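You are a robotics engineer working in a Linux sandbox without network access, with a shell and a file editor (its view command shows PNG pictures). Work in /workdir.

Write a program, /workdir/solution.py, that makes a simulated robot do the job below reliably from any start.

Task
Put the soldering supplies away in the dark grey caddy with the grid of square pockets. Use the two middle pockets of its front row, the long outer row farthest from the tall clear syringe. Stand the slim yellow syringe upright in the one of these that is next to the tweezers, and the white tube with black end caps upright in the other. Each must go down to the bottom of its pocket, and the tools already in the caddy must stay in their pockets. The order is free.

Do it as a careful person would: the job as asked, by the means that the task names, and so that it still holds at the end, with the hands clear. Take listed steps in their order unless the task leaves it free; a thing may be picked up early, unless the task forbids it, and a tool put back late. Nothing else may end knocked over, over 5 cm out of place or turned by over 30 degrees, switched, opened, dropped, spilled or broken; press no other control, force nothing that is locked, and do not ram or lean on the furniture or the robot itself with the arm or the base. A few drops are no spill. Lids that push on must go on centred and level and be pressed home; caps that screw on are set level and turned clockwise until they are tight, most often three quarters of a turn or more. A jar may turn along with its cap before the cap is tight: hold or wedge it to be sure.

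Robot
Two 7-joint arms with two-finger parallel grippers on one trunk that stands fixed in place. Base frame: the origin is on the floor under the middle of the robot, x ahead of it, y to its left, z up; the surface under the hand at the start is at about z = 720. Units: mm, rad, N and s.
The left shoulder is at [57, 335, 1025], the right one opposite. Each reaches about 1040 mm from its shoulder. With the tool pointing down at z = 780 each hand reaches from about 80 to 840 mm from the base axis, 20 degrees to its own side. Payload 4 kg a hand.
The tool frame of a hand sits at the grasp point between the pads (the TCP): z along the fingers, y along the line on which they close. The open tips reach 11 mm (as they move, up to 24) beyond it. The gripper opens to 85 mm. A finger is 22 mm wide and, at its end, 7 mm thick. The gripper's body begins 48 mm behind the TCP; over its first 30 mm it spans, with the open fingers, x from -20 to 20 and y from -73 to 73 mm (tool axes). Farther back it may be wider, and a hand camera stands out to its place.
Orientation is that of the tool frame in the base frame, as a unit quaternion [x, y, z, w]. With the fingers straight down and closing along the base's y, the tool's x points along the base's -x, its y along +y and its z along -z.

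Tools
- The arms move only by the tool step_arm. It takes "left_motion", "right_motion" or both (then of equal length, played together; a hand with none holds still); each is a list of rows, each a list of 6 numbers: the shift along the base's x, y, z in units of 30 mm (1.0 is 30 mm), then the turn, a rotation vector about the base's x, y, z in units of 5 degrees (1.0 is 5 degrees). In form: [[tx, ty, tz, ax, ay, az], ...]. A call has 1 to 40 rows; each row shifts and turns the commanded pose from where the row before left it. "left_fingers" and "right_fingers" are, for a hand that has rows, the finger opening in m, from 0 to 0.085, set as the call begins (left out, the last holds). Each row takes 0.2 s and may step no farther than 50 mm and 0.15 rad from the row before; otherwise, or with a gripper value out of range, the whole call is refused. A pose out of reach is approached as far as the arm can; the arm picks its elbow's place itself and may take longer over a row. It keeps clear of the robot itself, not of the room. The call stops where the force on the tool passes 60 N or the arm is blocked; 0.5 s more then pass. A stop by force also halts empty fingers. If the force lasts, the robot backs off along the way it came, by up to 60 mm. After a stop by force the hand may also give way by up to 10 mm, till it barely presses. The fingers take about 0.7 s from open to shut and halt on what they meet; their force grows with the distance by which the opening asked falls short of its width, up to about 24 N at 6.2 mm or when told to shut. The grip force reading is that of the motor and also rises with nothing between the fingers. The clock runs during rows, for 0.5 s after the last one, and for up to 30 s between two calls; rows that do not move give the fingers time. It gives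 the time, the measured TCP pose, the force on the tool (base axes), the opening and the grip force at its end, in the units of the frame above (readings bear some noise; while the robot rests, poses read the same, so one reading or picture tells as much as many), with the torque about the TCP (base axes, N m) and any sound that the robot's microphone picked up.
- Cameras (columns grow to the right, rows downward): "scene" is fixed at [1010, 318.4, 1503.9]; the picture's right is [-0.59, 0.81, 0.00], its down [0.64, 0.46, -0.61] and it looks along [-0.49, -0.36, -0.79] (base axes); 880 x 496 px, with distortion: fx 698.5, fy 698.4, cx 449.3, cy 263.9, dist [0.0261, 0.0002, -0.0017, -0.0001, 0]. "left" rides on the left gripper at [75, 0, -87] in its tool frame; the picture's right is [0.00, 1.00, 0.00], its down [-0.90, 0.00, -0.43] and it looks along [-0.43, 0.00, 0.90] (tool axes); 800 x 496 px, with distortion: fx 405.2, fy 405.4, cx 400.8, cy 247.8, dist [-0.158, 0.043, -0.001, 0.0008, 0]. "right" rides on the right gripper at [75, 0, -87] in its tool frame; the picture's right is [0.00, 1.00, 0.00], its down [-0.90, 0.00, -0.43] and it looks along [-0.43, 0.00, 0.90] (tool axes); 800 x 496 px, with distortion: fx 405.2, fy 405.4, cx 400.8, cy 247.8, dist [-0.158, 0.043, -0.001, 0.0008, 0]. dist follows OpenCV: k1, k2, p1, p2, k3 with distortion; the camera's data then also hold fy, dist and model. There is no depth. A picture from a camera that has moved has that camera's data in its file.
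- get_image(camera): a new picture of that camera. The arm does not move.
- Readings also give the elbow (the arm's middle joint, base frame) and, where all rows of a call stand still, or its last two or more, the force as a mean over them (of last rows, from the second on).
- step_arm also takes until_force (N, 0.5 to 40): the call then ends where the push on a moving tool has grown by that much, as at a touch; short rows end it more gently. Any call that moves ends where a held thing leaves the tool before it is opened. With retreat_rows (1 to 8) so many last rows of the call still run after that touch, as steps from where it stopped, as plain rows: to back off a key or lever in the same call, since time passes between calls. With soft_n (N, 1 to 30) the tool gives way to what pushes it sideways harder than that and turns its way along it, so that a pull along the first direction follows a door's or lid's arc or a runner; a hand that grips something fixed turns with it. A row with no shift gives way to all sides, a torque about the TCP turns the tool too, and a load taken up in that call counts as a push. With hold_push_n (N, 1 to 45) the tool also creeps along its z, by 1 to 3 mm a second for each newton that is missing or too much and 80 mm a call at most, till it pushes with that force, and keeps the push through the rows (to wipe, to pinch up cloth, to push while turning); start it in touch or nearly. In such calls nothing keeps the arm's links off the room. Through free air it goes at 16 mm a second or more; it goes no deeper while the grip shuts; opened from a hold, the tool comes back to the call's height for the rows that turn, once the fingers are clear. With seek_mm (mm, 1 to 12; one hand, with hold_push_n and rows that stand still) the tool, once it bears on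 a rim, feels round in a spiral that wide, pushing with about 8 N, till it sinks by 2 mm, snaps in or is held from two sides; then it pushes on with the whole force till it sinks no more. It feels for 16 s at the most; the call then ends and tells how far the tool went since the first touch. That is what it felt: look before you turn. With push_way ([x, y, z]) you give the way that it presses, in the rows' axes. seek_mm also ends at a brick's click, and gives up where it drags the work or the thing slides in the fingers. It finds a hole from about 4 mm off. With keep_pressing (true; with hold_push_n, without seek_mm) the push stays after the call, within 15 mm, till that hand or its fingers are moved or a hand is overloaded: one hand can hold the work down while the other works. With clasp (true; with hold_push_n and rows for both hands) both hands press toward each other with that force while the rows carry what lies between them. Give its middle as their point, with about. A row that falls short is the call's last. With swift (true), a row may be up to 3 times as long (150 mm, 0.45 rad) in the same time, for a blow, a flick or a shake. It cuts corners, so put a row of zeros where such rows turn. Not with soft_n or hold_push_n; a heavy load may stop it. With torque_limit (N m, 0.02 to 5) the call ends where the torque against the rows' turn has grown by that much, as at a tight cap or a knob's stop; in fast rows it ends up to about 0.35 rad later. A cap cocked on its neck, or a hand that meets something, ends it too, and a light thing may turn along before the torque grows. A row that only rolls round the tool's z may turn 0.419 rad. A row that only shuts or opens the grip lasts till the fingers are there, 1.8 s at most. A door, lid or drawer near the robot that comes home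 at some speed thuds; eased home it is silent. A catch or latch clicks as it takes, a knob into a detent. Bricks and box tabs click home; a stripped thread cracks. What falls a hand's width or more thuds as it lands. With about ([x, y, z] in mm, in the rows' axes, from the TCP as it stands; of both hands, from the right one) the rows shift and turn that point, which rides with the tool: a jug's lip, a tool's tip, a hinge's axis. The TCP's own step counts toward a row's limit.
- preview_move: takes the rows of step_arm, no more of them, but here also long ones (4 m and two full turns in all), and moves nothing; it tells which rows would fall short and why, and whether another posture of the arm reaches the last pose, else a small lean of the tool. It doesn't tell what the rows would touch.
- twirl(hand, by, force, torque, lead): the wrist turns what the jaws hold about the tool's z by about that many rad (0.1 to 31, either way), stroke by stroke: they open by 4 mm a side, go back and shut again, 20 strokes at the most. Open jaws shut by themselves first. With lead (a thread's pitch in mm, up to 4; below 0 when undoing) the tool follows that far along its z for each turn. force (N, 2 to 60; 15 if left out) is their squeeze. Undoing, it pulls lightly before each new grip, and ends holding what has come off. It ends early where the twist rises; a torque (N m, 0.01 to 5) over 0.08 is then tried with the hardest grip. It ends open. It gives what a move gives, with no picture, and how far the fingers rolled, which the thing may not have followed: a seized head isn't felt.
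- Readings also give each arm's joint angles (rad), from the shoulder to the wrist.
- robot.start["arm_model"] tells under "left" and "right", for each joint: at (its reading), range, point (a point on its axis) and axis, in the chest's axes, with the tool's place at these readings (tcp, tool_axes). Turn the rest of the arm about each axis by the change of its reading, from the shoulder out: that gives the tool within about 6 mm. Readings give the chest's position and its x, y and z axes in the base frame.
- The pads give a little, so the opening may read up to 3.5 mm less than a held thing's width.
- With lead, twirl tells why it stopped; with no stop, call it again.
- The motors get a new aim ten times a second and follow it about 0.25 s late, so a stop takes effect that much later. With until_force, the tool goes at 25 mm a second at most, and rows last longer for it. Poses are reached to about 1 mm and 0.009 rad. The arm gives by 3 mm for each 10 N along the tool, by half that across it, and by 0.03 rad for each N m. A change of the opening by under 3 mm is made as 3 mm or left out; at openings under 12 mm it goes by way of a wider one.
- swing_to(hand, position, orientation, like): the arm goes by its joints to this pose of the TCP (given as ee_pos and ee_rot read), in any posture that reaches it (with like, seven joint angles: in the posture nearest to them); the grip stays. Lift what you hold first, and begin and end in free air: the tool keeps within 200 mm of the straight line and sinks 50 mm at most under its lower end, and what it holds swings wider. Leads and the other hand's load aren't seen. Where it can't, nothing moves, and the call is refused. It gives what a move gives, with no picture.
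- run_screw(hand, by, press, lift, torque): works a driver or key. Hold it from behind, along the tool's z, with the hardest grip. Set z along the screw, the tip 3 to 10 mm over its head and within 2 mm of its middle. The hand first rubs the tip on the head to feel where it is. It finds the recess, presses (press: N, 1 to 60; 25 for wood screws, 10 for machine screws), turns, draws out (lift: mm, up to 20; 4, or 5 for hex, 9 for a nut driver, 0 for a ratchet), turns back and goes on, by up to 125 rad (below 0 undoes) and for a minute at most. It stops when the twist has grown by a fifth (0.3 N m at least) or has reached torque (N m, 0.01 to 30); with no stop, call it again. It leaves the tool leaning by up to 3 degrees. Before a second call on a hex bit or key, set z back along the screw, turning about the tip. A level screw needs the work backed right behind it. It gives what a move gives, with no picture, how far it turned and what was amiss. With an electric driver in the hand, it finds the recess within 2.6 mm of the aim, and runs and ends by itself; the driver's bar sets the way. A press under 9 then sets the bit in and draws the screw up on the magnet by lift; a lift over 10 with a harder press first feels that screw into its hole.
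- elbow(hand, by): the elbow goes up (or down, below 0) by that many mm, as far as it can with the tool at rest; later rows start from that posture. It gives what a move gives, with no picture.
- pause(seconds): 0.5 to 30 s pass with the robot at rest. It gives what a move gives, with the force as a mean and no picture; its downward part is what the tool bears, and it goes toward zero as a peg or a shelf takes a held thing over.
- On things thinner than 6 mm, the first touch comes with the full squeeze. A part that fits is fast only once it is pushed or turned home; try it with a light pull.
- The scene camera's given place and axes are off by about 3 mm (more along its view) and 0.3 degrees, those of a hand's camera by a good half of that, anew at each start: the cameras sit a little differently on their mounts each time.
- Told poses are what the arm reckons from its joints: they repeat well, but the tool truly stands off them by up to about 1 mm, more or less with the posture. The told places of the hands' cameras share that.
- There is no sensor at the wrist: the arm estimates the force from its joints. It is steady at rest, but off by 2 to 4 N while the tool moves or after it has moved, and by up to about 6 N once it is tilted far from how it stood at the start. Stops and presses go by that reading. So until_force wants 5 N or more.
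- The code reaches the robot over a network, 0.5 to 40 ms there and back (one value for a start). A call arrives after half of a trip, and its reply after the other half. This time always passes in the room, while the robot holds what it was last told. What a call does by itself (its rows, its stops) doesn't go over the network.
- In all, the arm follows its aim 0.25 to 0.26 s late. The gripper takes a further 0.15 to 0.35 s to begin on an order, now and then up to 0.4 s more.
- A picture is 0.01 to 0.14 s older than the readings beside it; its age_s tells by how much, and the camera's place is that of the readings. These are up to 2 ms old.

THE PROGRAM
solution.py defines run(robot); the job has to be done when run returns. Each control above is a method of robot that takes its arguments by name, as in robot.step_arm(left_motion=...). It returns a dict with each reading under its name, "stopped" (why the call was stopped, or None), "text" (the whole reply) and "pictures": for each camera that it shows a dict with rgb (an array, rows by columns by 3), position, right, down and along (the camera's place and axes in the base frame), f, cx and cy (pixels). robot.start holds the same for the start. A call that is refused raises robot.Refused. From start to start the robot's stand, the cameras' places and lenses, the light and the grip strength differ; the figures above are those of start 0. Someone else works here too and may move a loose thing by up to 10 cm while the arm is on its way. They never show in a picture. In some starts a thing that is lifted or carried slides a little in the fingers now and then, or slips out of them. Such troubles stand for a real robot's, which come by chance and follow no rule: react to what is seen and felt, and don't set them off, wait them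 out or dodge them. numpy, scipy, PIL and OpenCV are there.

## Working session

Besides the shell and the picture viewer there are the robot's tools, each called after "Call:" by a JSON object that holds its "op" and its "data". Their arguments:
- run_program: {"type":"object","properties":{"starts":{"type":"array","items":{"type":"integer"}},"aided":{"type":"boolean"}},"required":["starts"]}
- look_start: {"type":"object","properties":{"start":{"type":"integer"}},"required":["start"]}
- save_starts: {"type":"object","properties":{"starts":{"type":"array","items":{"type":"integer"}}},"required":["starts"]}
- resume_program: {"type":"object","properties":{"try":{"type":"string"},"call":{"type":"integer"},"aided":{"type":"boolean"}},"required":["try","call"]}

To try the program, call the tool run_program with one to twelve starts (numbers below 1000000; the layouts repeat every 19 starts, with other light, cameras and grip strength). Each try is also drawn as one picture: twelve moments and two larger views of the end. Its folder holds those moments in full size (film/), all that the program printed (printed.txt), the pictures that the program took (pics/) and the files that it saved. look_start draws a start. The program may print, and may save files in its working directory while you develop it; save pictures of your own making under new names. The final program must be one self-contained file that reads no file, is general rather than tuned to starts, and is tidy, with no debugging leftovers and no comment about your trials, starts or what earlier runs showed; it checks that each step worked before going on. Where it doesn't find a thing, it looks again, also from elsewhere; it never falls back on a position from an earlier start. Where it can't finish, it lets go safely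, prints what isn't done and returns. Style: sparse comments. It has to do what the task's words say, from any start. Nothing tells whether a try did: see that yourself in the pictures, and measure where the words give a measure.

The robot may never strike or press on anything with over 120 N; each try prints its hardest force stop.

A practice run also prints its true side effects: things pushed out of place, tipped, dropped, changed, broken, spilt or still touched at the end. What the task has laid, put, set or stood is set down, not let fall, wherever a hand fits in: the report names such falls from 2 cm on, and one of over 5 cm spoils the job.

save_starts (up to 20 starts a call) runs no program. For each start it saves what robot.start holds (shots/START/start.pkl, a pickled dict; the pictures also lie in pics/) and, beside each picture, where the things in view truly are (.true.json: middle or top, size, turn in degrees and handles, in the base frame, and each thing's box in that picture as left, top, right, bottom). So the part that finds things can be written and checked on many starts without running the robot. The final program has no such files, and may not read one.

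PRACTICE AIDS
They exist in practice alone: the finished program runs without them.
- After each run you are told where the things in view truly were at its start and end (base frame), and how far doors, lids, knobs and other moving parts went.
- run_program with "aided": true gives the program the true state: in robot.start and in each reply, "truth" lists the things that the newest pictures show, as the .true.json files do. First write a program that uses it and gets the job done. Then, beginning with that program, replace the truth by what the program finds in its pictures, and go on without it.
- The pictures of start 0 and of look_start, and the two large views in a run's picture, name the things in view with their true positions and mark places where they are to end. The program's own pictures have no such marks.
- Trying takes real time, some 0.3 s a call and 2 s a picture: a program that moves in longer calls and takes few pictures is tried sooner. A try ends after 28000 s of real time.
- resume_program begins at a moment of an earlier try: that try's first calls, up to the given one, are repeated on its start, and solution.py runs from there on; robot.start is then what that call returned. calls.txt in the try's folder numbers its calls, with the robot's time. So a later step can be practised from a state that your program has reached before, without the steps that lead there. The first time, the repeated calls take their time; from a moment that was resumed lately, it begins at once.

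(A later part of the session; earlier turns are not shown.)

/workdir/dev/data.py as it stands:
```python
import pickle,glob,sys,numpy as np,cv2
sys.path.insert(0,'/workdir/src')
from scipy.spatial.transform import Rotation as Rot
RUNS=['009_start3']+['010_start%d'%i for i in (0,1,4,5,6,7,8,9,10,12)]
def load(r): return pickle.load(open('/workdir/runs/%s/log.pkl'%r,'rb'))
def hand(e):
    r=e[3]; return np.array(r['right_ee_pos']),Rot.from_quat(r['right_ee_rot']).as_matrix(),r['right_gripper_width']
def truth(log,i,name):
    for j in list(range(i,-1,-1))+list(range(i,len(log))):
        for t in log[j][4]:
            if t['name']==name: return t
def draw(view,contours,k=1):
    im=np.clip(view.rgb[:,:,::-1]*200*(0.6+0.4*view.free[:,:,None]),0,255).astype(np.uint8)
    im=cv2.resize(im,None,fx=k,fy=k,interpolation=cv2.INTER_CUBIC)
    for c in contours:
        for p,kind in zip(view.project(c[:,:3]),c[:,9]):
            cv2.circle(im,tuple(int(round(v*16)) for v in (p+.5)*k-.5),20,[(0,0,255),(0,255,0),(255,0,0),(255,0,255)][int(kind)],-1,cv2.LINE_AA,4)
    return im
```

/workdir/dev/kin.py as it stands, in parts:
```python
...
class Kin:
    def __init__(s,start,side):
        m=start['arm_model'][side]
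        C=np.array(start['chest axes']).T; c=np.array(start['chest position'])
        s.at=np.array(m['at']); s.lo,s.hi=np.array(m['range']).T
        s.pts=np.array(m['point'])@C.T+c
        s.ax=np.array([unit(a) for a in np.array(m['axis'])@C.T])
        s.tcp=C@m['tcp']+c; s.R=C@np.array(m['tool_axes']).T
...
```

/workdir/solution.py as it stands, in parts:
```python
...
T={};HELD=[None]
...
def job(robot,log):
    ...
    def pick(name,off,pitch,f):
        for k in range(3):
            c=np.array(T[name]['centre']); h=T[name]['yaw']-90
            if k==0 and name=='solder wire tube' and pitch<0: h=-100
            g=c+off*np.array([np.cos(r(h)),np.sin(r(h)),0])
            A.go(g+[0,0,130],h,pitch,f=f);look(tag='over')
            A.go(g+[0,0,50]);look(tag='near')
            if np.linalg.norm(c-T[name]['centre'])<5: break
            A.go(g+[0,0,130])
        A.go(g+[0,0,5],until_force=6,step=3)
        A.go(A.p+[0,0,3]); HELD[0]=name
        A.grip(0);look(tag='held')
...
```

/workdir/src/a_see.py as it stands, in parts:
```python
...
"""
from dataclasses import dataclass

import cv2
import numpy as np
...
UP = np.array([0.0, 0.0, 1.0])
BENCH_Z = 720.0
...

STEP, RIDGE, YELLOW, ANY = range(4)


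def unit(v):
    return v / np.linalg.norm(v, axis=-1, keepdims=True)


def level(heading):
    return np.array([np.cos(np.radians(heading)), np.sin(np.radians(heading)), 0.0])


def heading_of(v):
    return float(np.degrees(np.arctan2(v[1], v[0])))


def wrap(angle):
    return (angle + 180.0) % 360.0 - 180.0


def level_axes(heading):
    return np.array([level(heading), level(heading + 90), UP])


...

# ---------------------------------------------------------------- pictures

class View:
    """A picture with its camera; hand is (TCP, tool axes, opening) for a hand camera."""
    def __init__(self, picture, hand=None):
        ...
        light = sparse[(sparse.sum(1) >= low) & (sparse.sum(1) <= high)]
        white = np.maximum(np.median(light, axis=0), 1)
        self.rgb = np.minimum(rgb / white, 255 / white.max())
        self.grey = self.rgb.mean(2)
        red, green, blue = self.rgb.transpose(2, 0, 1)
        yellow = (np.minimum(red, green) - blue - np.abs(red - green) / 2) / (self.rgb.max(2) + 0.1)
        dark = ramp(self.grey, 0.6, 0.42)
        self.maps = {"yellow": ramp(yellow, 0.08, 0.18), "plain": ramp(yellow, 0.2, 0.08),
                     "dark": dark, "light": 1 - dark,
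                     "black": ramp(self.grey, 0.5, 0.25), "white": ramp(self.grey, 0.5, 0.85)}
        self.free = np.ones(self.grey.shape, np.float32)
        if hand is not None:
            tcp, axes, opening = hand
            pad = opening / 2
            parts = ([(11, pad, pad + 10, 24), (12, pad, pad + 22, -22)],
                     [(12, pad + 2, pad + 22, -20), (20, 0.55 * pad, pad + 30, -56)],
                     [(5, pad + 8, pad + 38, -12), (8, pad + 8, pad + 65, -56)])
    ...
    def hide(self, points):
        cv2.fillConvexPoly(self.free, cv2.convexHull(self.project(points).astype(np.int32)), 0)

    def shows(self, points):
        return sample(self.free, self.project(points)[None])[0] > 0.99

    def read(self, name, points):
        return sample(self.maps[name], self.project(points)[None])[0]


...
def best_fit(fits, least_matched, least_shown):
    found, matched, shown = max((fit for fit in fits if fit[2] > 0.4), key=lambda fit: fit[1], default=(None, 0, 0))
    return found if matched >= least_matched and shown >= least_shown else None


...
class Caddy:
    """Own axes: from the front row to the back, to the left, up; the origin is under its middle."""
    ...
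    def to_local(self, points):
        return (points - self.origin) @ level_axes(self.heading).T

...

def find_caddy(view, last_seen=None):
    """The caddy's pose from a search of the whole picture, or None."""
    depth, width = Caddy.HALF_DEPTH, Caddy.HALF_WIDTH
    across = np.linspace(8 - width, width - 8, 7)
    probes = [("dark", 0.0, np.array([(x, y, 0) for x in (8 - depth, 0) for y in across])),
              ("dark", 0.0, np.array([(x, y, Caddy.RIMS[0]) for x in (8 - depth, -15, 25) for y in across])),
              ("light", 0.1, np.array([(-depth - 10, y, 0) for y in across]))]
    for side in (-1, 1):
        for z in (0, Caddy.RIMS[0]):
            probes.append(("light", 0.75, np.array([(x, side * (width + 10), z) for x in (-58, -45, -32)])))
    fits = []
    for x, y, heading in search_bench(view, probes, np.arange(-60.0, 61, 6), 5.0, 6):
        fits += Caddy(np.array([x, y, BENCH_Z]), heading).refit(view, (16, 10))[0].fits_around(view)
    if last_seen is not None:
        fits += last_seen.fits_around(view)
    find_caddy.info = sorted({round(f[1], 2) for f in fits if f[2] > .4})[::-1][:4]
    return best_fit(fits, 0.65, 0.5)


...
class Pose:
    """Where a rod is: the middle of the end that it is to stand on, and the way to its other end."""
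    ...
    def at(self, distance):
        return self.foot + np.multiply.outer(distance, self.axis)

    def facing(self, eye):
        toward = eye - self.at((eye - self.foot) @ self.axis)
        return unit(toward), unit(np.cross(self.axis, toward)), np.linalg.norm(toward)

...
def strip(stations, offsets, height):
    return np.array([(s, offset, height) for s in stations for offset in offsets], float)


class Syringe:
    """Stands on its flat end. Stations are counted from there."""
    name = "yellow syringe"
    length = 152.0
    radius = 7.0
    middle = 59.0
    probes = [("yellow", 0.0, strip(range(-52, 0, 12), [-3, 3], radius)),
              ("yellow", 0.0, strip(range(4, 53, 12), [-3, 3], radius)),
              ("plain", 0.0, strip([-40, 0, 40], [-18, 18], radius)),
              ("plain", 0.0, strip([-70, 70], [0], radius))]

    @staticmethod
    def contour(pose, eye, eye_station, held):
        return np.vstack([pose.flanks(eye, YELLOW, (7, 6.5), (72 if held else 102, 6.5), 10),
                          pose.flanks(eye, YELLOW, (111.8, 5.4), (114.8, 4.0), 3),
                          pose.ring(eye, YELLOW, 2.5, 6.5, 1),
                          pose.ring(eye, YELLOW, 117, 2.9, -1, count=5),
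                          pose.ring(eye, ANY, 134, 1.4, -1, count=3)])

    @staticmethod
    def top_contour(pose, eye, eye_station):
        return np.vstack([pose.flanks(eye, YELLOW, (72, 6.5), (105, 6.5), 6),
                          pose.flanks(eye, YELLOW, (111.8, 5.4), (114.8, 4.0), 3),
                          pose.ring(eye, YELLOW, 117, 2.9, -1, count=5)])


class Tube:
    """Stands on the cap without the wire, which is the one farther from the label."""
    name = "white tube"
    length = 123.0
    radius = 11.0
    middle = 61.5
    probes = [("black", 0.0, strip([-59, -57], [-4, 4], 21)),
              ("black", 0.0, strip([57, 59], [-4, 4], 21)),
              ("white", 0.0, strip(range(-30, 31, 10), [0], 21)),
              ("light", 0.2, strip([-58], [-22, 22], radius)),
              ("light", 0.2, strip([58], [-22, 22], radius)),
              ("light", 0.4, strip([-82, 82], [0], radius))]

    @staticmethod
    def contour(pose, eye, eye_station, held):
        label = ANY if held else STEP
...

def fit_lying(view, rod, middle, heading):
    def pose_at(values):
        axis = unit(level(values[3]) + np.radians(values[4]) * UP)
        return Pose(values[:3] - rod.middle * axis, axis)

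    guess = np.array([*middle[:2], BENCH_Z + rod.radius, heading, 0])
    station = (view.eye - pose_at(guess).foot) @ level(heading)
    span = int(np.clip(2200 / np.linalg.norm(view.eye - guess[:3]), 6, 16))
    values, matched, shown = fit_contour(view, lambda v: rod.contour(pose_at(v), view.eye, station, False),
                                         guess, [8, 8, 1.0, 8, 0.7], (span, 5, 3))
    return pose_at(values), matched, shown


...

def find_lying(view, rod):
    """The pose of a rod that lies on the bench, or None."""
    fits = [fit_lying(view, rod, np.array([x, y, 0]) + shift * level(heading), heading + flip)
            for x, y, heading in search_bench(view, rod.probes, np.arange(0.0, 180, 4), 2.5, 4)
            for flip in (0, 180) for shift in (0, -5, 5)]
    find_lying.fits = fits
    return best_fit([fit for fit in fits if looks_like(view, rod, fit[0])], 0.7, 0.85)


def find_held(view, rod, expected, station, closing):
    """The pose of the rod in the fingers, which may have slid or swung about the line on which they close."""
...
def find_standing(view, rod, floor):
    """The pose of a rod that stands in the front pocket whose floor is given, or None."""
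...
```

```bash
cd /workdir && python3 - <<'E'
s=open('src/a_see.py').read()
s=s.replace('''def find_caddy(view, last_seen=None):''','''def tweezer_side(view, caddy):
    """+1 if the tweezers fill the caddy's left pockets, -1 if its right ones, None if the picture doesn't tell."""
    patch = np.array([(x, y, 0) for x in range(-7, 8, 2) for y in range(-10, 11)]) @ level_axes(caddy.heading)
    shine = {}
    for side, columns in ((-1, (0, 1)), (1, (4, 5))):
        points = np.vstack([caddy.mouth(row, column) + patch for row in range(3) for column in columns])
        shown = view.shows(points)
        if shown.mean() < 0.6:
            return None
        shine[side] = view.read("grey", points[shown]).std()
    side = max(shine, key=shine.get)
    tweezer_side.info = shine
    return side if shine[side] > 1.8 * shine[-side] else None


def find_caddy(view, last_seen=None):''').replace('''"dark": dark, "light": 1 - dark,''','''"grey": self.grey, "dark": dark, "light": 1 - dark,''')
s=s.replace('''    def facing(self, eye):''','''    def hull(self, length, radius):
        aside = unit(np.cross(self.axis, UP if abs(self.axis[2]) < 0.7 else [1.0, 0, 0]))
        around = [aside, -aside, np.cross(self.axis, aside), -np.cross(self.axis, aside)]
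        return np.vstack([self.at(np.linspace(0, length, 12)) + radius * out for out in around])

    def facing(self, eye):''')
s=s.replace("from dataclasses import dataclass\n","from dataclasses import dataclass\nfrom itertools import product\n")
s=s.replace("    middle = 59.0\n","    middle = 59.0\n    from_divider = 18.0\n").replace("    middle = 61.5\n","    middle = 61.5\n    from_divider = -15.6\n")
open('src/a_see.py','w').write(s)
E
cat > src/b_act.py <<'E'


# ---------------------------------------------------------------- the arms

class Setback(Exception):
    """A step didn't work; the rod has to be looked for afresh."""


@dataclass
class Stance:
    """A tool pose. The fingers close level and lean from straight down toward the heading by pitch."""
    tcp: np.ndarray
    heading: float
    pitch: float

    def __post_init__(self):
        self.tcp = np.array(self.tcp, float)
        ahead, aside, _ = level_axes(self.heading)
        sin, cos = np.sin(np.radians(self.pitch)), np.cos(np.radians(self.pitch))
        self.axes = np.column_stack([-cos * ahead - sin * UP, aside, sin * ahead - cos * UP])
        self.wrist = self.tcp - WRIST_LENGTH * self.axes[:, 2]

    def shifted(self, shift):
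        return Stance(self.tcp + shift, self.heading, self.pitch)

    def at_least(self, z):
        return self.shifted(max(z - self.tcp[2], 0) * UP)

    def steps_to(self, goal, step):
        turn = np.hypot(goal.heading - self.heading, goal.pitch - self.pitch)
        count = int(max(np.linalg.norm(goal.tcp - self.tcp) / step, turn / 6.5)) + 1
        blend = np.linspace([*self.tcp, self.heading, self.pitch], [*goal.tcp, goal.heading, goal.pitch], count + 1)
        return [Stance(values[:3], *values[3:]) for values in blend[1:]]

    def to_tool(self, pose):
        return Pose((pose.foot - self.tcp) @ self.axes, pose.axis @ self.axes)

    def to_base(self, pose):
        return Pose(self.tcp + self.axes @ pose.foot, self.axes @ pose.axis)


@lru_cache(maxsize=None)
def hand_hull(opening):
    """Points on the fingers, their links, the gripper's body, the camera and the wrist, in tool axes."""
    pad = opening / 2
    boxes = [(-11, 11, pad + 8, 10, 24), (-11, 11, pad + 17, -12, 10), (-13, 13, pad + 36, -48, -12),
             (-20, 20, max(pad + 32, 62), -78, -48), (-45, 45, 45, -260, -78), (55, 100, 25, -115, -68)]
    return np.array([point for x0, x1, y, z0, z1 in boxes for point in product(
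        *(np.linspace(low, high, int((high - low) / 22) + 2) for low, high in ((x0, x1), (-y, y), (z0, z1))))])


class Arm:
    def __init__(self, robot, side):
        self.robot, self.side = robot, side
        self.sign = 1 if side == "left" else -1
        self.shoulder = np.array(robot.start["chest position"]) + [57, 335 * self.sign, 0]
        self.parking = Stance([480, 380 * self.sign, 1000], 0, 0)
        self.note(robot.start, [self.parking])

    def note(self, reply, path):
        axes = Rotation.from_quat(reply[f"{self.side}_ee_rot"]).as_matrix()
        near = max(path, key=lambda stance: np.trace(stance.axes.T @ axes)).heading
        heading = near + wrap(heading_of(axes[:, 1]) - 90 - near)
        self.stance = Stance(reply[f"{self.side}_ee_pos"], heading, np.degrees(np.arctan2(-axes[2, 0], -axes[2, 2])))
        self.stance.axes = axes
        self.opening = reply[f"{self.side}_gripper_width"]

    def overreach(self, stance):
        return np.linalg.norm(stance.wrist - self.shoulder) - REACH

    def reaches(self, *stances):
        return all(self.overreach(stance) <= 0 and abs(stance.wrist[1]) < 460 for stance in stances)

    def path(self, goals, step=30):
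        """Short steps through the goals, drawn in toward the shoulder where they would be out of reach."""
        path = [self.stance]
        for goal in goals:
            path += path[-1].steps_to(goal, step)
        inward = [unit((self.shoulder - stance.wrist) * [1, 1, 0]) for stance in path]
        return path[:1] + [stance.shifted(max(self.overreach(stance), 0) * way)
                           for stance, way in zip(path[1:], inward[1:])]

    @staticmethod
    def rows(path):
        return [[*map(float, (b.tcp - a.tcp) / 30),
                 *map(float, Rotation.from_matrix(b.axes @ a.axes.T).as_rotvec(degrees=True) / 5)]
                for a, b in zip(path, path[1:])]

    def move(self, *goals, opening=None, until_force=None):
        """Returns whether a touch ended the move."""
        path = self.path(goals, 3 if until_force else 30)
        options = {"until_force": until_force} if until_force else {}
        if opening is not None:
            options[f"{self.side}_fingers"] = opening / 1000
        for first in range(0, len(path) - 1, 39):
            part = path[first:first + 40]
            rows = self.rows(part) + [[0.0] * 6]
            reply = self.robot.step_arm(**{f"{self.side}_motion": rows}, **options)
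            self.note(reply, part)
            if until_force and "as much as was asked" in (reply["stopped"] or ""):
                return True
            if reply["stopped"]:
                raise Setback(reply["stopped"])
            if np.linalg.norm(self.stance.tcp - part[-1].tcp) > (12 if until_force else 5) \
                    or any("out of reach" in key for key in reply):
                raise Setback(f"the {self.side} hand fell short")
        return False

    def set_fingers(self, opening):
        reply = self.robot.step_arm(**{f"{self.side}_motion": [[0.0] * 6] * 2, f"{self.side}_fingers": opening / 1000})
        self.note(reply, [self.stance])

    def feel_down(self, z, early):
        """Lowers the TCP till it meets what is expected at height z; returns how far above z it was stopped."""
        goal = self.stance.shifted((z - 14 - self.stance.tcp[2]) * UP)
        for _ in range(4):
            before = self.stance.tcp[2]
            self.move(goal, until_force=6)
            left = self.stance.tcp[2] - z
            if left < early or before - self.stance.tcp[2] < 6:
                break
            self.move(self.stance.shifted(3 * UP))
        return left

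    def look(self):
        picture = self.robot.get_image(camera=self.side)["pictures"][self.side]
        return View(picture, (self.stance.tcp, self.stance.axes, self.opening))


# ---------------------------------------------------------------- the job

@dataclass
class Grasp:
    """How to take a rod; with a place, it is only to be laid there, where it can be taken better."""
    arm: Arm
    stance: Stance
    station: float
    opening: float
    place: Stance = None

    def overhead(self):
        return self.stance.shifted(110 * (UP if self.stance.pitch < 0 else -self.stance.axes[:, 2]))


def bench_stance(pose, station, flip, pitch):
    """Over a station of a lying rod, with the fingertips just off the bench."""
    height = 2 + 22 * np.cos(np.radians(pitch)) + 11 * abs(np.sin(np.radians(pitch)))
    heading = wrap(heading_of(pose.axis) + flip - MID_HEADING) + MID_HEADING
    return Stance([*pose.at(station)[:2], BENCH_Z + height], heading, pitch)


class Job:
    def __init__(self, robot):
        self.robot = robot
        self.arms = [Arm(robot, "right"), Arm(robot, "left")]
        self.arm = self.arms[0]
        self.caddy = None
        self.tweezers = None
        self.bench_view = None
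        self.failures = {arm: 0 for arm in self.arms}

    # ---- getting about

    def clearance(self, stance, hull):
        """Least distance from points that ride on the tool to the caddy and what stands in it."""
        if self.caddy is None:
            return np.inf
        points = self.caddy.to_local(stance.tcp + hull @ stance.axes.T) * [1, self.tweezers, 1]
        gaps = np.maximum(CADDY_BOXES[:, None, 0] - points, points - CADDY_BOXES[:, None, 1])
        return np.linalg.norm(np.maximum(gaps, 0), axis=2).min()

    def travel(self, arm, goal, opening=None, load=None):
        """Goes to the goal straight, or else as little higher up as keeps clear of the caddy."""
        hull = hand_hull(round(max(arm.opening, opening or 0)))
        hull = hull if load is None else np.vstack([hull, load])
        margin = max(min(20, self.clearance(arm.stance, hull), self.clearance(goal, hull)) - 2, 1)
        for z in np.arange(BENCH_Z, BENCH_Z + 360, 30):
            via = [stance.at_least(z) for stance in (arm.stance, goal) if stance.tcp[2] < z]
            if all(self.clearance(stance, hull) >= margin for stance in arm.path([*via, goal], 20)[1:-1]):
                break
        arm.move(*via, goal, opening=opening)

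    def use(self, arm):
        for other in self.arms:
            if other is not arm and np.linalg.norm(other.stance.tcp - other.parking.tcp) > 10:
                self.travel(other, other.parking)
        self.arm = arm

    def look_from(self, x, y, pitch):
        self.use(self.arms[1] if y > 200 else self.arms[0])
        self.travel(self.arm, Stance([x, y, BENCH_Z + 235], 0, pitch), opening=85)
        return self.arm.look()

    # ---- finding things

    def survey(self):
        for lookout in CADDY_LOOKOUTS:
            view = self.look_from(*lookout)
            caddy = find_caddy(view, self.caddy)
            side = caddy and (self.tweezers or tweezer_side(view, caddy))
            if side:
                self.caddy, self.tweezers = caddy, side
                return
        raise Setback("the caddy was not found")

    def locate(self, rod):
        self.bench_view = self.look_from(*BENCH_LOOKOUTS[0])
        pose = find_lying(self.bench_view, rod)
        pose = pose or find_lying(View(self.robot.get_image(camera="scene")["pictures"]["scene"]), rod)
        for lookout in BENCH_LOOKOUTS[1:]:
            pose = pose or find_lying(self.look_from(*lookout), rod)
        if pose is None:
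            raise Setback("it was not found")
        return pose

    def mouth(self, rod):
        return self.caddy.mouth(0, 2.5 + self.tweezers * rod.from_divider / Caddy.PITCH)

    def floor(self, rod):
        return self.mouth(rod) - (Caddy.RIMS[0] - Caddy.FLOOR) * UP

    def in_place(self):
        """The rods that are seen standing on the floors of their pockets."""
        self.travel(self.arm, Stance(self.caddy.to_base([-165, 0, 190]), self.caddy.heading, 45), opening=85)
        view = self.arm.look()
        self.caddy = find_caddy(view, self.caddy) or self.caddy
        poses = {rod: find_standing(view, rod, self.floor(rod)) for rod in RODS}
        return [rod for rod, pose in poses.items()
                if pose and np.all(np.abs(pose.at(70) - self.mouth(rod)) < [18, 14, 7])]

    # ---- planning

    def pocket_heading(self, arm, rod):
        """The heading nearest to square on from which the arm reaches the rod's pocket, or None."""
        for turn in (0, 5, 10, 15, 20):
            heading = self.caddy.heading - arm.sign * turn
            low = Stance(self.mouth(rod) - 8 * level(heading) + 20 * UP, heading, 43)
            if arm.reaches(low, low.shifted(110 * UP)):
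                return heading
        return None

    def fitting_opening(self, rod, stance):
        for play in (22, 12):
            opening = 2 * rod.radius + play
            if all(self.clearance(stance.shifted(z * UP), hand_hull(opening)) > 4 for z in (0, 50, 100)):
                return opening
        return None

    def standing_grasps(self, rod, pose):
        """Grasps, with their costs, from which a quarter turn of the hand brings the rod upright."""
        for arm, pitch in product(self.arms, (-45, -35)):
            stance = bench_stance(pose, GRIP_STATION, 0, pitch)
            heading = self.pocket_heading(arm, rod)
            if heading is not None and arm.reaches(stance, stance.shifted(-14 * UP)):
                opening = self.fitting_opening(rod, stance)
                if opening:
                    cost = (abs(stance.heading) / 90 + abs(heading - self.caddy.heading) / 8 + (pitch + 45) / 20
                            + (arm is not self.arms[0]) + 2 * self.failures[arm])
                    yield cost, Grasp(arm, stance, GRIP_STATION, opening)

    def is_bare(self, spot, rod, pose):
        """Whether the bench around a spot is empty, but for the rod itself."""
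        points = spot.foot + strip(range(-25, int(rod.length) + 26, 5), range(-40, 41, 5), 0) @ level_axes(
            heading_of(spot.axis))
        nearest = pose.at(np.clip((points - pose.foot) @ pose.axis, 0, rod.length))
        points = points[np.linalg.norm(points - nearest, axis=1) > 30]
        bare = self.bench_view.read("light", points) * self.bench_view.read("plain", points)
        return (bare > 0.3).mean() > 0.985

    def shifting_grasps(self, rod, pose):
        """Grasps, with their costs, that lay the rod in front of the caddy where a standing grasp gets it."""
        spots = []
        for x, y, heading in product((-150, -175), range(-180, 181, 60), (-100, -140, 140, 100)):
            axis = level(self.caddy.heading + heading)
            spot = Pose(self.caddy.to_base([x, y, rod.radius]) - rod.middle * axis, axis)
            costs = [cost for cost, grasp in self.standing_grasps(rod, spot) if grasp.arm.overreach(grasp.stance) < -15]
            if costs:
                spots.append((min(costs) + 10 * (not self.is_bare(spot, rod, pose)), spot))
        for arm, flip, pitch, station in product(self.arms, (0, 180), (-30, -15, 0, 15, 30), (rod.middle, 28, 95)):
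            stance = bench_stance(pose, station, flip, pitch)
            opening = arm.reaches(stance, stance.shifted(35 * UP)) and self.fitting_opening(rod, stance)
            for cost, spot in spots if opening else ():
                place = bench_stance(spot, station, flip, pitch)
                if arm.reaches(place, place.shifted(35 * UP)):
                    cost += (abs(pitch) / 30 + abs(station - rod.middle) / 25 + abs(stance.heading) / 200
                             + abs(place.heading - stance.heading) / 90 + np.linalg.norm(place.tcp - stance.tcp) / 150
                             + (arm is not self.arms[0]) + 2 * self.failures[arm] - opening / 20)
                    yield cost, Grasp(arm, stance, station, opening, place)

    def plan(self, rod, pose):
        for grasps in (self.standing_grasps, self.shifting_grasps):
            for _, grasp in sorted(grasps(rod, pose), key=lambda option: option[0]):
                if grasp.place is None or self.fitting_opening(rod, grasp.place):
                    return grasp
        raise Setback("no hand can get at it")

    # ---- handling

    def close_in(self, rod, pose):
        """Brings the open fingers just over the rod, following it if it has been moved."""
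        for _ in range(6):
            grasp = self.plan(rod, pose)
            self.use(grasp.arm)
            for stance in (grasp.overhead(), grasp.stance.shifted(35 * UP)):
                self.travel(self.arm, stance, opening=grasp.opening)
                view = self.arm.look()
                seen = find_lying(view, rod, pose)
                if seen is None or np.linalg.norm(seen.at(grasp.station) - pose.at(grasp.station)) > 10 \
                        or seen.axis @ pose.axis < 0.995:
                    break
            else:
                turn = wrap(heading_of(seen.axis) - heading_of(pose.axis))
                grasp.stance = Stance([*seen.at(grasp.station)[:2], grasp.stance.tcp[2]],
                                      grasp.stance.heading + turn, grasp.stance.pitch)
                return grasp, seen
            self.arm.move(self.arm.stance.at_least(BENCH_Z + 130))
            pose = seen or self.locate(rod)
        raise Setback("it doesn't stay where it was seen")

    def pick(self, rod, grasp):
        self.arm.move(grasp.stance.shifted(28 * UP))
        if abs(self.arm.feel_down(grasp.stance.tcp[2] - 2, 7)) > 7:
            raise Setback("the fingers didn't come down on the bench")
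        self.arm.move(self.arm.stance.shifted(2.3 * UP))
        self.arm.set_fingers(0)
        self.check_grip(rod)

    def holds(self, rod):
        return abs(self.arm.opening - 2 * rod.radius) < 4

    def check_grip(self, rod):
        if not self.holds(rod):
            raise Setback("it is not in the fingers")

    def lay(self, rod, hold, place):
        self.travel(self.arm, place.shifted(CARRY_HEIGHT * UP), load=hold.hull(rod.length, rod.radius))
        self.check_grip(rod)
        self.arm.feel_down(place.tcp[2], 6)
        self.let_go(rod)

    def let_go(self, rod):
        self.arm.set_fingers(2 * rod.radius + 12)
        self.arm.move(self.arm.stance.at_least(BENCH_Z + 130))

    def upright(self, rod, hold, foot):
        """The stance that has the held rod upright with its foot at the given place."""
        heading = self.pocket_heading(self.arm, rod)
        pitch = np.degrees(np.arctan2(-hold.axis[0], -hold.axis[2]))
        if heading is None:
            raise Setback("its pocket is out of reach")
        if not 22 < pitch < 75 or -hold.foot @ hold.axis < 90:
            raise Setback("it has slid too far in the fingers")
        stance = Stance(foot, heading, pitch)
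        return stance.shifted(-stance.axes @ hold.foot)

    def insert(self, rod, hold):
        """Lines the rod up over its pocket, both seen in the same picture, and lowers it to the floor."""
        arm, nudge, over = self.arm, 0.0, False
        for _ in range(12):
            ahead = level(self.caddy.heading)
            goal = self.upright(rod, hold, self.mouth(rod) + 14 * UP + (nudge if over else -85) * ahead)
            if over:
                arm.move(goal)
            else:
                self.travel(arm, goal, load=hold.hull(rod.length, rod.radius))
            self.check_grip(rod)
            view = arm.look()
            held = find_held(view, rod, arm.stance.to_base(hold), -hold.foot @ hold.axis - 9, arm.stance.axes[:, 1])
            if held is None:
                raise Setback("it can't be made out in the fingers")
            hold = self.hold = arm.stance.to_tool(held)
            view.hide(held.hull(rod.length, rod.radius + 2))
            caddy = find_caddy(view, self.caddy)
            if caddy is None:
                raise Setback("the caddy is out of sight")
            moved = np.linalg.norm(caddy.origin - self.caddy.origin) > 15
            self.caddy = caddy
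            miss = held.foot - self.mouth(rod) - nudge * ahead
            if over and np.linalg.norm(miss[:2]) < 1.2 and held.axis[2] > np.cos(np.radians(2)):
                left = arm.feel_down(arm.stance.tcp[2] - held.foot[2] + self.floor(rod)[2], 12)
                self.check_grip(rod)
                if left < 12:
                    arm.set_fingers(arm.opening + 7)
                    return self.back_out()
                # The pocket's back wall is the higher one, so the height of the stop tells which wall was met.
                nudge += -2 if left + Caddy.FLOOR > sum(Caddy.RIMS[:2]) / 2 else 2
                nudge = nudge if abs(nudge) < 5 else 0.0
                arm.move(arm.stance.at_least(goal.tcp[2]))
            over = not moved
        raise Setback("it doesn't go into its pocket")

    def back_out(self):
        self.arm.move(self.arm.stance.shifted(25 * UP - 80 * level(self.arm.stance.heading)))

    def put_away(self, rod):
        pose = self.locate(rod)
        for _ in range(4):
            grasp, pose = self.close_in(rod, pose)
            self.pick(rod, grasp)
            self.taken_at = self.arm.stance
            if grasp.place is None:
                pose = find_held(self.arm.look(), rod, pose, grasp.station - 9, self.taken_at.axes[:, 1])
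                if pose is None:
                    raise Setback("it can't be made out in the fingers")
            self.hold = self.taken_at.to_tool(pose)
            self.arm.move(self.taken_at.shifted(CARRY_HEIGHT * UP))
            if grasp.place is None:
                return self.insert(rod, self.hold)
            self.lay(rod, self.hold, grasp.place)
            pose = grasp.place.to_base(self.hold)
        raise Setback("it can't be laid where a hand can take it")

    def recover(self, rod):
        """Leaves the hand empty and in free air; a rod that it still holds goes back to where it lay."""
        if self.holds(rod) and self.arm.stance.tcp[2] > self.taken_at.tcp[2] + 5:
            self.lay(rod, self.hold, self.taken_at)
        else:
            self.let_go(rod)

    def work(self):
        self.survey()
        done = []
        for attempt in range(8):
            rod = next((rod for rod in RODS if rod not in done), None)
            if rod is None:
                break
            try:
                self.put_away(rod)
            except (Setback, self.robot.Refused) as setback:
                print(f"{rod.name}: {setback}")
                self.recover(rod)
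                self.survey()
            done = self.in_place()
        print("done:", [rod.name for rod in done])


def run(robot):
    Job(robot).work()
E
python3 - <<'E'
s=open('/workdir/src/a_see.py').read()
s=s.replace("from itertools import product\n","from functools import lru_cache\nfrom itertools import product\n")
s=s.replace('''
STEP, RIDGE''','''CADDY_LOOKOUTS = ((600, 40, 35), (520, -60, 20), (600, 170, 35), (640, -200, 35))
BENCH_LOOKOUTS = ((650, -20, 0), (700, -220, 8), (650, 150, 10), (560, -200, -10), (560, 120, -10), (660, 320, 0))
CADDY_BOXES = np.array([[(-64, -95, 0), (64, 95, 80)], [(-2, -95, 0), (64, 95, 100)],
                        [(-62, -30, 0), (85, 120, 158)], [(35, -10, 0), (100, 70, 210)]])
REACH = 724.0
WRIST_LENGTH = 310.0
MID_HEADING = -140.0
GRIP_STATION = 106.0
CARRY_HEIGHT = 28.0

STEP, RIDGE''')
s=s.replace('''def find_lying(view, rod):
    """The pose of a rod that lies on the bench, or None."""
''','''def find_lying(view, rod, expected=None):
    """The pose of a rod that lies on the bench, or None."""
    if expected is not None:
        fits = [fit_lying(view, rod, expected.at(rod.middle), heading_of(expected.axis) + flip) for flip in (0, 180)]
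        find_lying.fits = fits
        pose = best_fit(fits, 0.85, 0.6)
        if pose is not None:
            return pose
''')
s=s.replace('''def fit_lying(''','''RODS = (Syringe, Tube)


def fit_lying(''')
open('/workdir/src/a_see.py','w').write(s)
E
cat > src/z_dev.py <<'E'


# ======================= DEV WRAPPER
import pickle as _pk, traceback as _tb, io as _io, contextlib as _cl
_NAMES = {'flux syringe': 'S', 'solder wire tube': 'T', 'tweezer caddy': 'C', 'glass alcohol dispenser': 'G'}
class _Spy:
    def __init__(s, robot):
        s.r = robot; s.start = robot.start; s.Refused = robot.Refused; s.log = []; s.last = robot.start; s.T = {}
        s.tr(robot.start)
    def tr(s, x):
        out = ''
        for t in x.get('truth', []):
            n = _NAMES.get(t['name'])
            if n:
                v = [int(a) for a in t['centre'] + [t['yaw'], t['tilt']]]
                if s.T.get(n) != v: out += ' %s%s' % (n, v)
                s.T[n] = v
        return out
    def step_arm(s, **k):
        x = s.r.step_arm(**k); s.last = x
        side = 'left' if 'left_motion' in k else 'right'
        A = Rotation.from_quat(x[side + '_ee_rot']).as_matrix()
        print('%.1f %s n%d %s h%.0f p%.0f w%.1f f%s %s%s' % (x['time'], side[0], len(k[side + '_motion']), x[side + '_ee_pos'], wrap(heading_of(A[:, 1]) - 90),
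              np.degrees(np.arctan2(-A[2, 0], -A[2, 2])), x[side + '_gripper_width'], [round(f) for f in x[side + '_contact_force']], (x['stopped'] or '')[:75], s.tr(x)),
              [a for a in x if a not in s.start and a not in ('stopped', 'text') and 'allow' not in a] or '')
        return x
    def get_image(s, camera):
        x = s.r.get_image(camera=camera)
        print('   pic', len(s.log), camera, s.tr(x))
        s.log.append(('', camera, x['pictures'][camera], {k: v for k, v in s.last.items() if k != 'pictures'}, x.get('truth', [])))
        return x
    def __getattr__(s, n): return getattr(s.r, n)
def _show(name, info):
    f = globals()[name]
    def g(*a, **k):
        r = f(*a, **k); print('     ', name, info(g, r)); return r
    globals()[name] = g
_p = lambda r: r and (r.foot.round(1).tolist(), round(heading_of(r.axis), 1), round(float(np.degrees(np.arccos(r.axis[2]))), 1))
_show('find_lying', lambda g, r: (_p(r), sorted({(round(float(f[1]), 2), round(float(f[2]), 2)) for f in g.fits})[::-1][:3]))
_show('find_held', lambda g, r: (_p(r), str(g.info).replace('array', '').replace('np.float64', '')))
_show('find_standing', lambda g, r: (_p(r), g.info[0].round(1).tolist(), round(float(g.info[1]), 2)))
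_show('find_caddy', lambda g, r: (r and (r.origin.round(1).tolist(), round(float(r.heading), 1)), [float(a) for a in g.info]))
_show('tweezer_side', lambda g, r: (r, g.info))
_run = run
def run(robot):
    spy = _Spy(robot); buf = _io.StringIO()
    with _cl.redirect_stdout(buf):
        try:
            if 'prepare' in globals(): prepare(spy); spy.start = {**spy.start, **spy.last}
            _run(spy)
        except Exception: print('CRASH', _tb.format_exc())
    open('trace.txt', 'w').write(buf.getvalue())
    _pk.dump(spy.log, open('log.pkl', 'wb'))
    print('\n'.join(l[:110] for l in buf.getvalue().splitlines() if l[:1].isalpha()))
E
cat > dev/build.sh <<'E'
cd /workdir; cat src/a_see.py src/b_act.py > src/sol.py; cat src/sol.py $1 src/z_dev.py > solution.py; python3 -c "import solution"
E
sh dev/build.sh && python3 - <<'E'
import sys; sys.path.insert(0,'/workdir/dev')
from data import *
from sol import *
import time
class R: start=pickle.load(open('/workdir/shots/3/start.pkl','rb'))
j=Job(R); log=load('009_start3'); v=View(log[0][2],hand(log[0])); j.caddy=find_caddy(v); j.tweezers=tweezer_side(v,j.caddy); print(tweezer_side.info); j.bench_view=v
for rod in RODS:
    p=find_lying(v,rod); t=time.time(); g=j.plan(rod,p); print(time.time()-t,g.arm.side,g.stance,g.station,g.opening,g.place)
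print(len(hand_hull(40)))
E
```

```text
Traceback (most recent call last):
  File "<stdin>", line 6, in <module>
AttributeError: 'function' object has no attribute 'info'
```

```bash
cd /workdir && python3 - <<'E'
s=open('src/a_see.py').read()
s=s.replace("        if shown.mean() < 0.6:\n            return None","        if shown.mean() < 0.4:\n            return None")
s=s.replace("    shine = {}\n","    shine = tweezer_side.info = {}\n").replace("    tweezer_side.info = shine\n","")
open('src/a_see.py','w').write(s)
E
sh dev/build.sh && python3 - <<'E'
import sys; sys.path.insert(0,'/workdir/dev')
from data import *
from sol import *
import time
for r in RUNS:
    log=load(r); o=[]
    for i in (0,23):
        v=View(log[i][2],hand(log[i])); o.append((tweezer_side(v,find_caddy(v)),np.round(list(tweezer_side.info.values()),3)))
    print(o)
class R: start=pickle.load(open('/workdir/shots/3/start.pkl','rb'))
j=Job(R); log=load('009_start3'); v=View(log[0][2],hand(log[0])); j.caddy=find_caddy(v); j.tweezers=tweezer_side(v,j.caddy); print(tweezer_side.info); j.bench_view=v
for rod in RODS:
    p=find_lying(v,rod); t=time.time(); g=j.plan(rod,p); print(time.time()-t,g.arm.side,g.stance,g.station,g.opening,g.place)
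print(len(hand_hull(40)))
E
```

```text
[(None, array([0.017], dtype=float32)), (1, array([0.046, 0.154], dtype=float32))]
[(None, array([0.017], dtype=float32)), (1, array([0.012, 0.162], dtype=float32))]
[(None, array([0.018], dtype=float32)), (1, array([0.013, 0.165], dtype=float32))]
[(1, array([0.019, 0.103], dtype=float32)), (1, array([0.011, 0.157], dtype=float32))]
[(1, array([0.018, 0.104], dtype=float32)), (1, array([0.011, 0.158], dtype=float32))]
[(1, array([0.016, 0.105], dtype=float32)), (1, array([0.011, 0.16 ], dtype=float32))]
[(None, array([0.017], dtype=float32)), (1, array([0.012, 0.168], dtype=float32))]
[(None, array([0.017], dtype=float32)), (1, array([0.01 , 0.159], dtype=float32))]
[(1, array([0.017, 0.107], dtype=float32)), (1, array([0.012, 0.158], dtype=float32))]
[(1, array([0.014, 0.095], dtype=float32)), (1, array([0.009, 0.15 ], dtype=float32))]
[(None, array([0.019], dtype=float32)), (1, array([0.015, 0.178], dtype=float32))]
{-1: np.float32(0.017195404)}Traceback (most recent call last):
  File "<stdin>", line 13, in <module>
  File "/workdir/src/sol.py", line 784, in plan
    for _, grasp in sorted(grasps(rod, pose), key=lambda option: option[0]):
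                    ~~~~~~^^^^^^^^^^^^^^^^^^^^^^^^^^^^^^^^^^^^^^^^^^^^^^^^^
  File "/workdir/src/sol.py", line 745, in standing_grasps
    heading = self.pocket_heading(arm, rod)
  File "/workdir/src/sol.py", line 729, in pocket_heading
    low = Stance(self.mouth(rod) - 8 * level(heading) + 20 * UP, heading, 43)
                 ~~~~~~~~~~^^^^^
  File "/workdir/src/sol.py", line 709, in mouth
    return self.caddy.mouth(0, 2.5 + self.tweezers * rod.from_divider / Caddy.PITCH)
                                     ~~~~~~~~~~~~~~^~~~~~~~~~~~~~~~~~
TypeError: unsupported operand type(s) for *: 'NoneType' and 'float'
```

Call:
{"op": "run_program", "data": {"starts": [2,11,12], "aided": true}}

```text
start 2: the program ran to its end; ended at 108 s after 79 calls; force stops 0; side effects: none; picture: runs/011_start2/film.png
truly, at the start (base frame, mm): flux syringe middle [660.0, 124.0, 727.0], turned 0.0 degrees; tweezer caddy first pocket top [774.0, 65.0, 724.0], turned -90.0 degrees; solder wire tube middle [771.0, -198.0, 733.0], turned 52.0 degrees; tweezer caddy second pocket top [774.0, 34.0, 724.0], turned -90.0 degrees; ceramic tweezers middle [781.0, 105.0, 790.0], turned -135.0 degrees; solder wire middle [750.0, -387.0, 725.0]; glass dispenser dish middle [885.0, -335.0, 841.0], slid to -0.0 (shut 0.0, open 6.0); glass dispenser pump cap middle [885.0, -335.0, 817.0], turned -110.0 degrees; glass alcohol dispenser middle [885.0, -335.0, 771.0], turned -110.0 degrees; straight tweezers middle [779.0, 134.0, 782.0], turned -135.0 degrees; ring light lead middle [690.0, -644.0, 902.0]; straight tweezers middle [811.0, 136.0, 795.0], turned -136.0 degrees; microscope boom middle [961.0, -422.0, 920.0], turned to 0.0 degrees (shut -4.0, open 18.0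); zoom ring middle [613.0, -679.0, 943.0], turned to 0.0 degrees (shut 0.0, open 120.0); microscope head arm middle [773.0, -636.0, 951.0], turned to -0.0 degrees (shut -35.0, open 35.0); silicone work mat middle [751.0, -576.0, 722.0], turned -90.0 degrees
truly, at the end (base frame, mm): flux syringe middle [773.0, 67.0, 800.0], turned 84.0 degrees; tweezer caddy first pocket top [774.0, 65.0, 724.0], turned -90.0 degrees; solder wire tube middle [774.0, 35.0, 786.0], turned 74.0 degrees; tweezer caddy second pocket top [774.0, 34.0, 724.0], turned -90.0 degrees; ceramic tweezers middle [781.0, 105.0, 790.0], turned -136.0 degrees; straight tweezers middle [811.0, 74.0, 795.0], turned -136.0 degrees; straight tweezers middle [779.0, 134.0, 782.0], turned -135.0 degrees; steel pick middle [808.0, 101.0, 782.0], turned -135.0 degrees; straight tweezers middle [811.0, 136.0, 795.0], turned -136.0 degrees; solder wire middle [763.0, -74.0, 772.0]; straight tweezers middle [839.0, 102.0, 794.0], turned -136.0 degrees; steel probe middle [840.0, 71.0, 789.0], turned -135.0 degrees; coated tweezers middle [840.0, 134.0, 798.0], turned -136.0 degrees; large syringe middle [876.0, 75.0, 837.0], turned -136.0 degrees; tweezer caddy middle [820.0, 50.0, 770.0], turned -90.0 degrees; coated tweezers middle [873.0, 133.0, 806.0], turned -135.0 degrees
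truly, parts that move: glass dispenser dish slides from 0 (shut) to 6 (open) mm: -0 at the start, -0 to -0 on the way, -0 at the end; microscope boom turns from -4 (shut) to 18 (open) degrees: 0 at the start, 0 to 0 on the way, 0 at the end; zoom ring turns from 0 (shut) to 120 (open) degrees: 0 at the start, 0 to 0 on the way, 0 at the end; microscope head arm turns from -35 (shut) to 35 (open) degrees: -0 at the start, -0 to -0 on the way, -0 at the end; video microscope slides from -20 (shut) to 20 (open) mm: -0 at the start, -0 to -0 on the way, -0 at the end; elbow lock knob turns from 0 (shut) to 180 (open) degrees: 0 at the start, 0 to 0 on the way, 0 at the end; microscope elbow turns from -40 (shut) to 6 (open) degrees: 0 at the start, 0 to 0 on the way, 0 at the end
done: ['yellow syringe', 'white tube']

start 11: the program ran to its end; ended at 111 s after 74 calls; force stops 0; side effects: none; picture: runs/011_start11/film.png
truly, at the start (base frame, mm): flux syringe middle [660.0, 124.0, 727.0], turned 0.0 degrees; solder wire tube middle [771.0, -198.0, 733.0], turned 52.0 degrees; ceramic tweezers middle [781.0, 105.0, 790.0], turned -135.0 degrees; straight tweezers middle [779.0, 134.0, 782.0], turned -135.0 degrees; straight tweezers middle [811.0, 136.0, 795.0], turned -136.0 degrees; solder wire middle [750.0, -387.0, 725.0]; steel pick middle [808.0, 101.0, 782.0], turned -135.0 degrees; glass dispenser dish middle [885.0, -335.0, 841.0], slid to -0.0 (shut 0.0, open 6.0); lint-free wipe middle [856.0, 301.0, 791.0], its own corners [[800.0, 366.0, 791.0], [804.0, 231.0, 791.0], [912.0, 235.0, 791.0], [908.0, 370.0, 791.0]], 100% lying open; coated tweezers middle [840.0, 134.0, 798.0], turned -136.0 degrees; straight tweezers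 middle [811.0, 74.0, 795.0], turned -136.0 degrees; sealed wipe pack middle [854.0, 303.0, 774.0], turned -90.0 degrees; glass dispenser pump cap middle [885.0, -335.0, 817.0], turned -110.0 degrees
truly, at the end (base frame, mm): flux syringe middle [774.0, 67.0, 800.0], turned 98.0 degrees; tweezer caddy first pocket top [774.0, 65.0, 724.0], turned -90.0 degrees; solder wire tube middle [774.0, 34.0, 786.0], turned 75.0 degrees; tweezer caddy second pocket top [774.0, 34.0, 724.0], turned -90.0 degrees; ceramic tweezers middle [781.0, 105.0, 790.0], turned -136.0 degrees; straight tweezers middle [811.0, 74.0, 795.0], turned -136.0 degrees; straight tweezers middle [779.0, 134.0, 782.0], turned -135.0 degrees; steel pick middle [808.0, 101.0, 782.0], turned -135.0 degrees; straight tweezers middle [811.0, 136.0, 795.0], turned -136.0 degrees; solder wire middle [794.0, -57.0, 779.0]; straight tweezers middle [839.0, 102.0, 794.0], turned -136.0 degrees; steel probe middle [840.0, 71.0, 789.0], turned -135.0 degrees; coated tweezers middle [840.0, 134.0, 798.0], turned -136.0 degrees; large syringe middle [876.0, 75.0, 837.0], turned -136.0 degrees; tweezer caddy middle [820.0, 50.0, 770.0], turned -90.0 degrees; coated tweezers middle [873.0, 133.0, 806.0], turned -135.0 degrees
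truly, parts that move: glass dispenser dish slides from 0 (shut) to 6 (open) mm: -0 at the start, -0 to -0 on the way, -0 at the end; microscope boom turns from -4 (shut) to 18 (open) degrees: 0 at the start, 0 to 0 on the way, 0 at the end; elbow lock knob turns from 0 (shut) to 180 (open) degrees: 0 at the start, 0 to 0 on the way, 0 at the end; microscope elbow turns from -40 (shut) to 6 (open) degrees: 0 at the start, 0 to 0 on the way, 0 at the end
done: ['yellow syringe', 'white tube']

start 12: the program ran to its end; ended at 97 s after 67 calls; force stops 0; side effects: none; picture: runs/011_start12/film.png
truly, at the start (base frame, mm): flux syringe middle [660.0, 174.0, 727.0], turned 0.0 degrees; tweezer caddy first pocket top [774.0, 115.0, 724.0], turned -90.0 degrees; solder wire tube middle [771.0, -148.0, 733.0], turned 52.0 degrees; tweezer caddy second pocket top [774.0, 84.0, 724.0], turned -90.0 degrees; ceramic tweezers middle [781.0, 155.0, 790.0], turned -135.0 degrees; straight tweezers middle [779.0, 184.0, 782.0], turned -135.0 degrees; straight tweezers middle [811.0, 186.0, 795.0], turned -136.0 degrees; straight tweezers middle [811.0, 124.0, 795.0], turned -136.0 degrees; steel pick middle [808.0, 151.0, 782.0], turned -135.0 degrees; coated tweezers middle [840.0, 184.0, 798.0], turned -136.0 degrees; solder wire middle [750.0, -337.0, 725.0]; straight tweezers middle [839.0, 152.0, 794.0], turned -136.0 degrees; steel probe middle [840.0, 121.0, 789.0], turned -135.0 degrees; glass dispenser dish middle [885.0, -285.0, 841.0], slid to -0.0 (shut 0.0, open 6.0); coated tweezers middle [873.0, 183.0, 806.0], turned -135.0 degrees; large syringe middle [876.0, 125.0, 837.0], turned -136.0 degrees
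truly, at the end (base frame, mm): flux syringe middle [772.0, 116.0, 800.0], turned 90.0 degrees; tweezer caddy first pocket top [774.0, 115.0, 724.0], turned -90.0 degrees; solder wire tube middle [774.0, 83.0, 786.0], turned 76.0 degrees; tweezer caddy second pocket top [774.0, 84.0, 724.0], turned -90.0 degrees; ceramic tweezers middle [781.0, 155.0, 790.0], turned -136.0 degrees; straight tweezers middle [811.0, 124.0, 795.0], turned -136.0 degrees; straight tweezers middle [779.0, 184.0, 782.0], turned -135.0 degrees; steel pick middle [808.0, 151.0, 782.0], turned -135.0 degrees; straight tweezers middle [811.0, 186.0, 795.0], turned -136.0 degrees; solder wire middle [787.0, -10.0, 778.0]; straight tweezers middle [839.0, 152.0, 794.0], turned -136.0 degrees; steel probe middle [840.0, 121.0, 789.0], turned -135.0 degrees; coated tweezers middle [840.0, 184.0, 798.0], turned -136.0 degrees; large syringe middle [876.0, 125.0, 837.0], turned -136.0 degrees; tweezer caddy middle [820.0, 100.0, 770.0], turned -90.0 degrees; coated tweezers middle [873.0, 183.0, 806.0], turned -135.0 degrees
truly, parts that move: glass dispenser dish slides from 0 (shut) to 6 (open) mm: -0 at the start, -0 to -0 on the way, -0 at the end; elbow lock knob turns from 0 (shut) to 180 (open) degrees: 0 at the start, 0 to 0 on the way, 0 at the end; microscope elbow turns from -40 (shut) to 6 (open) degrees: 0 at the start, 0 to 0 on the way, 0 at the end
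done: ['yellow syringe', 'white tube']
```

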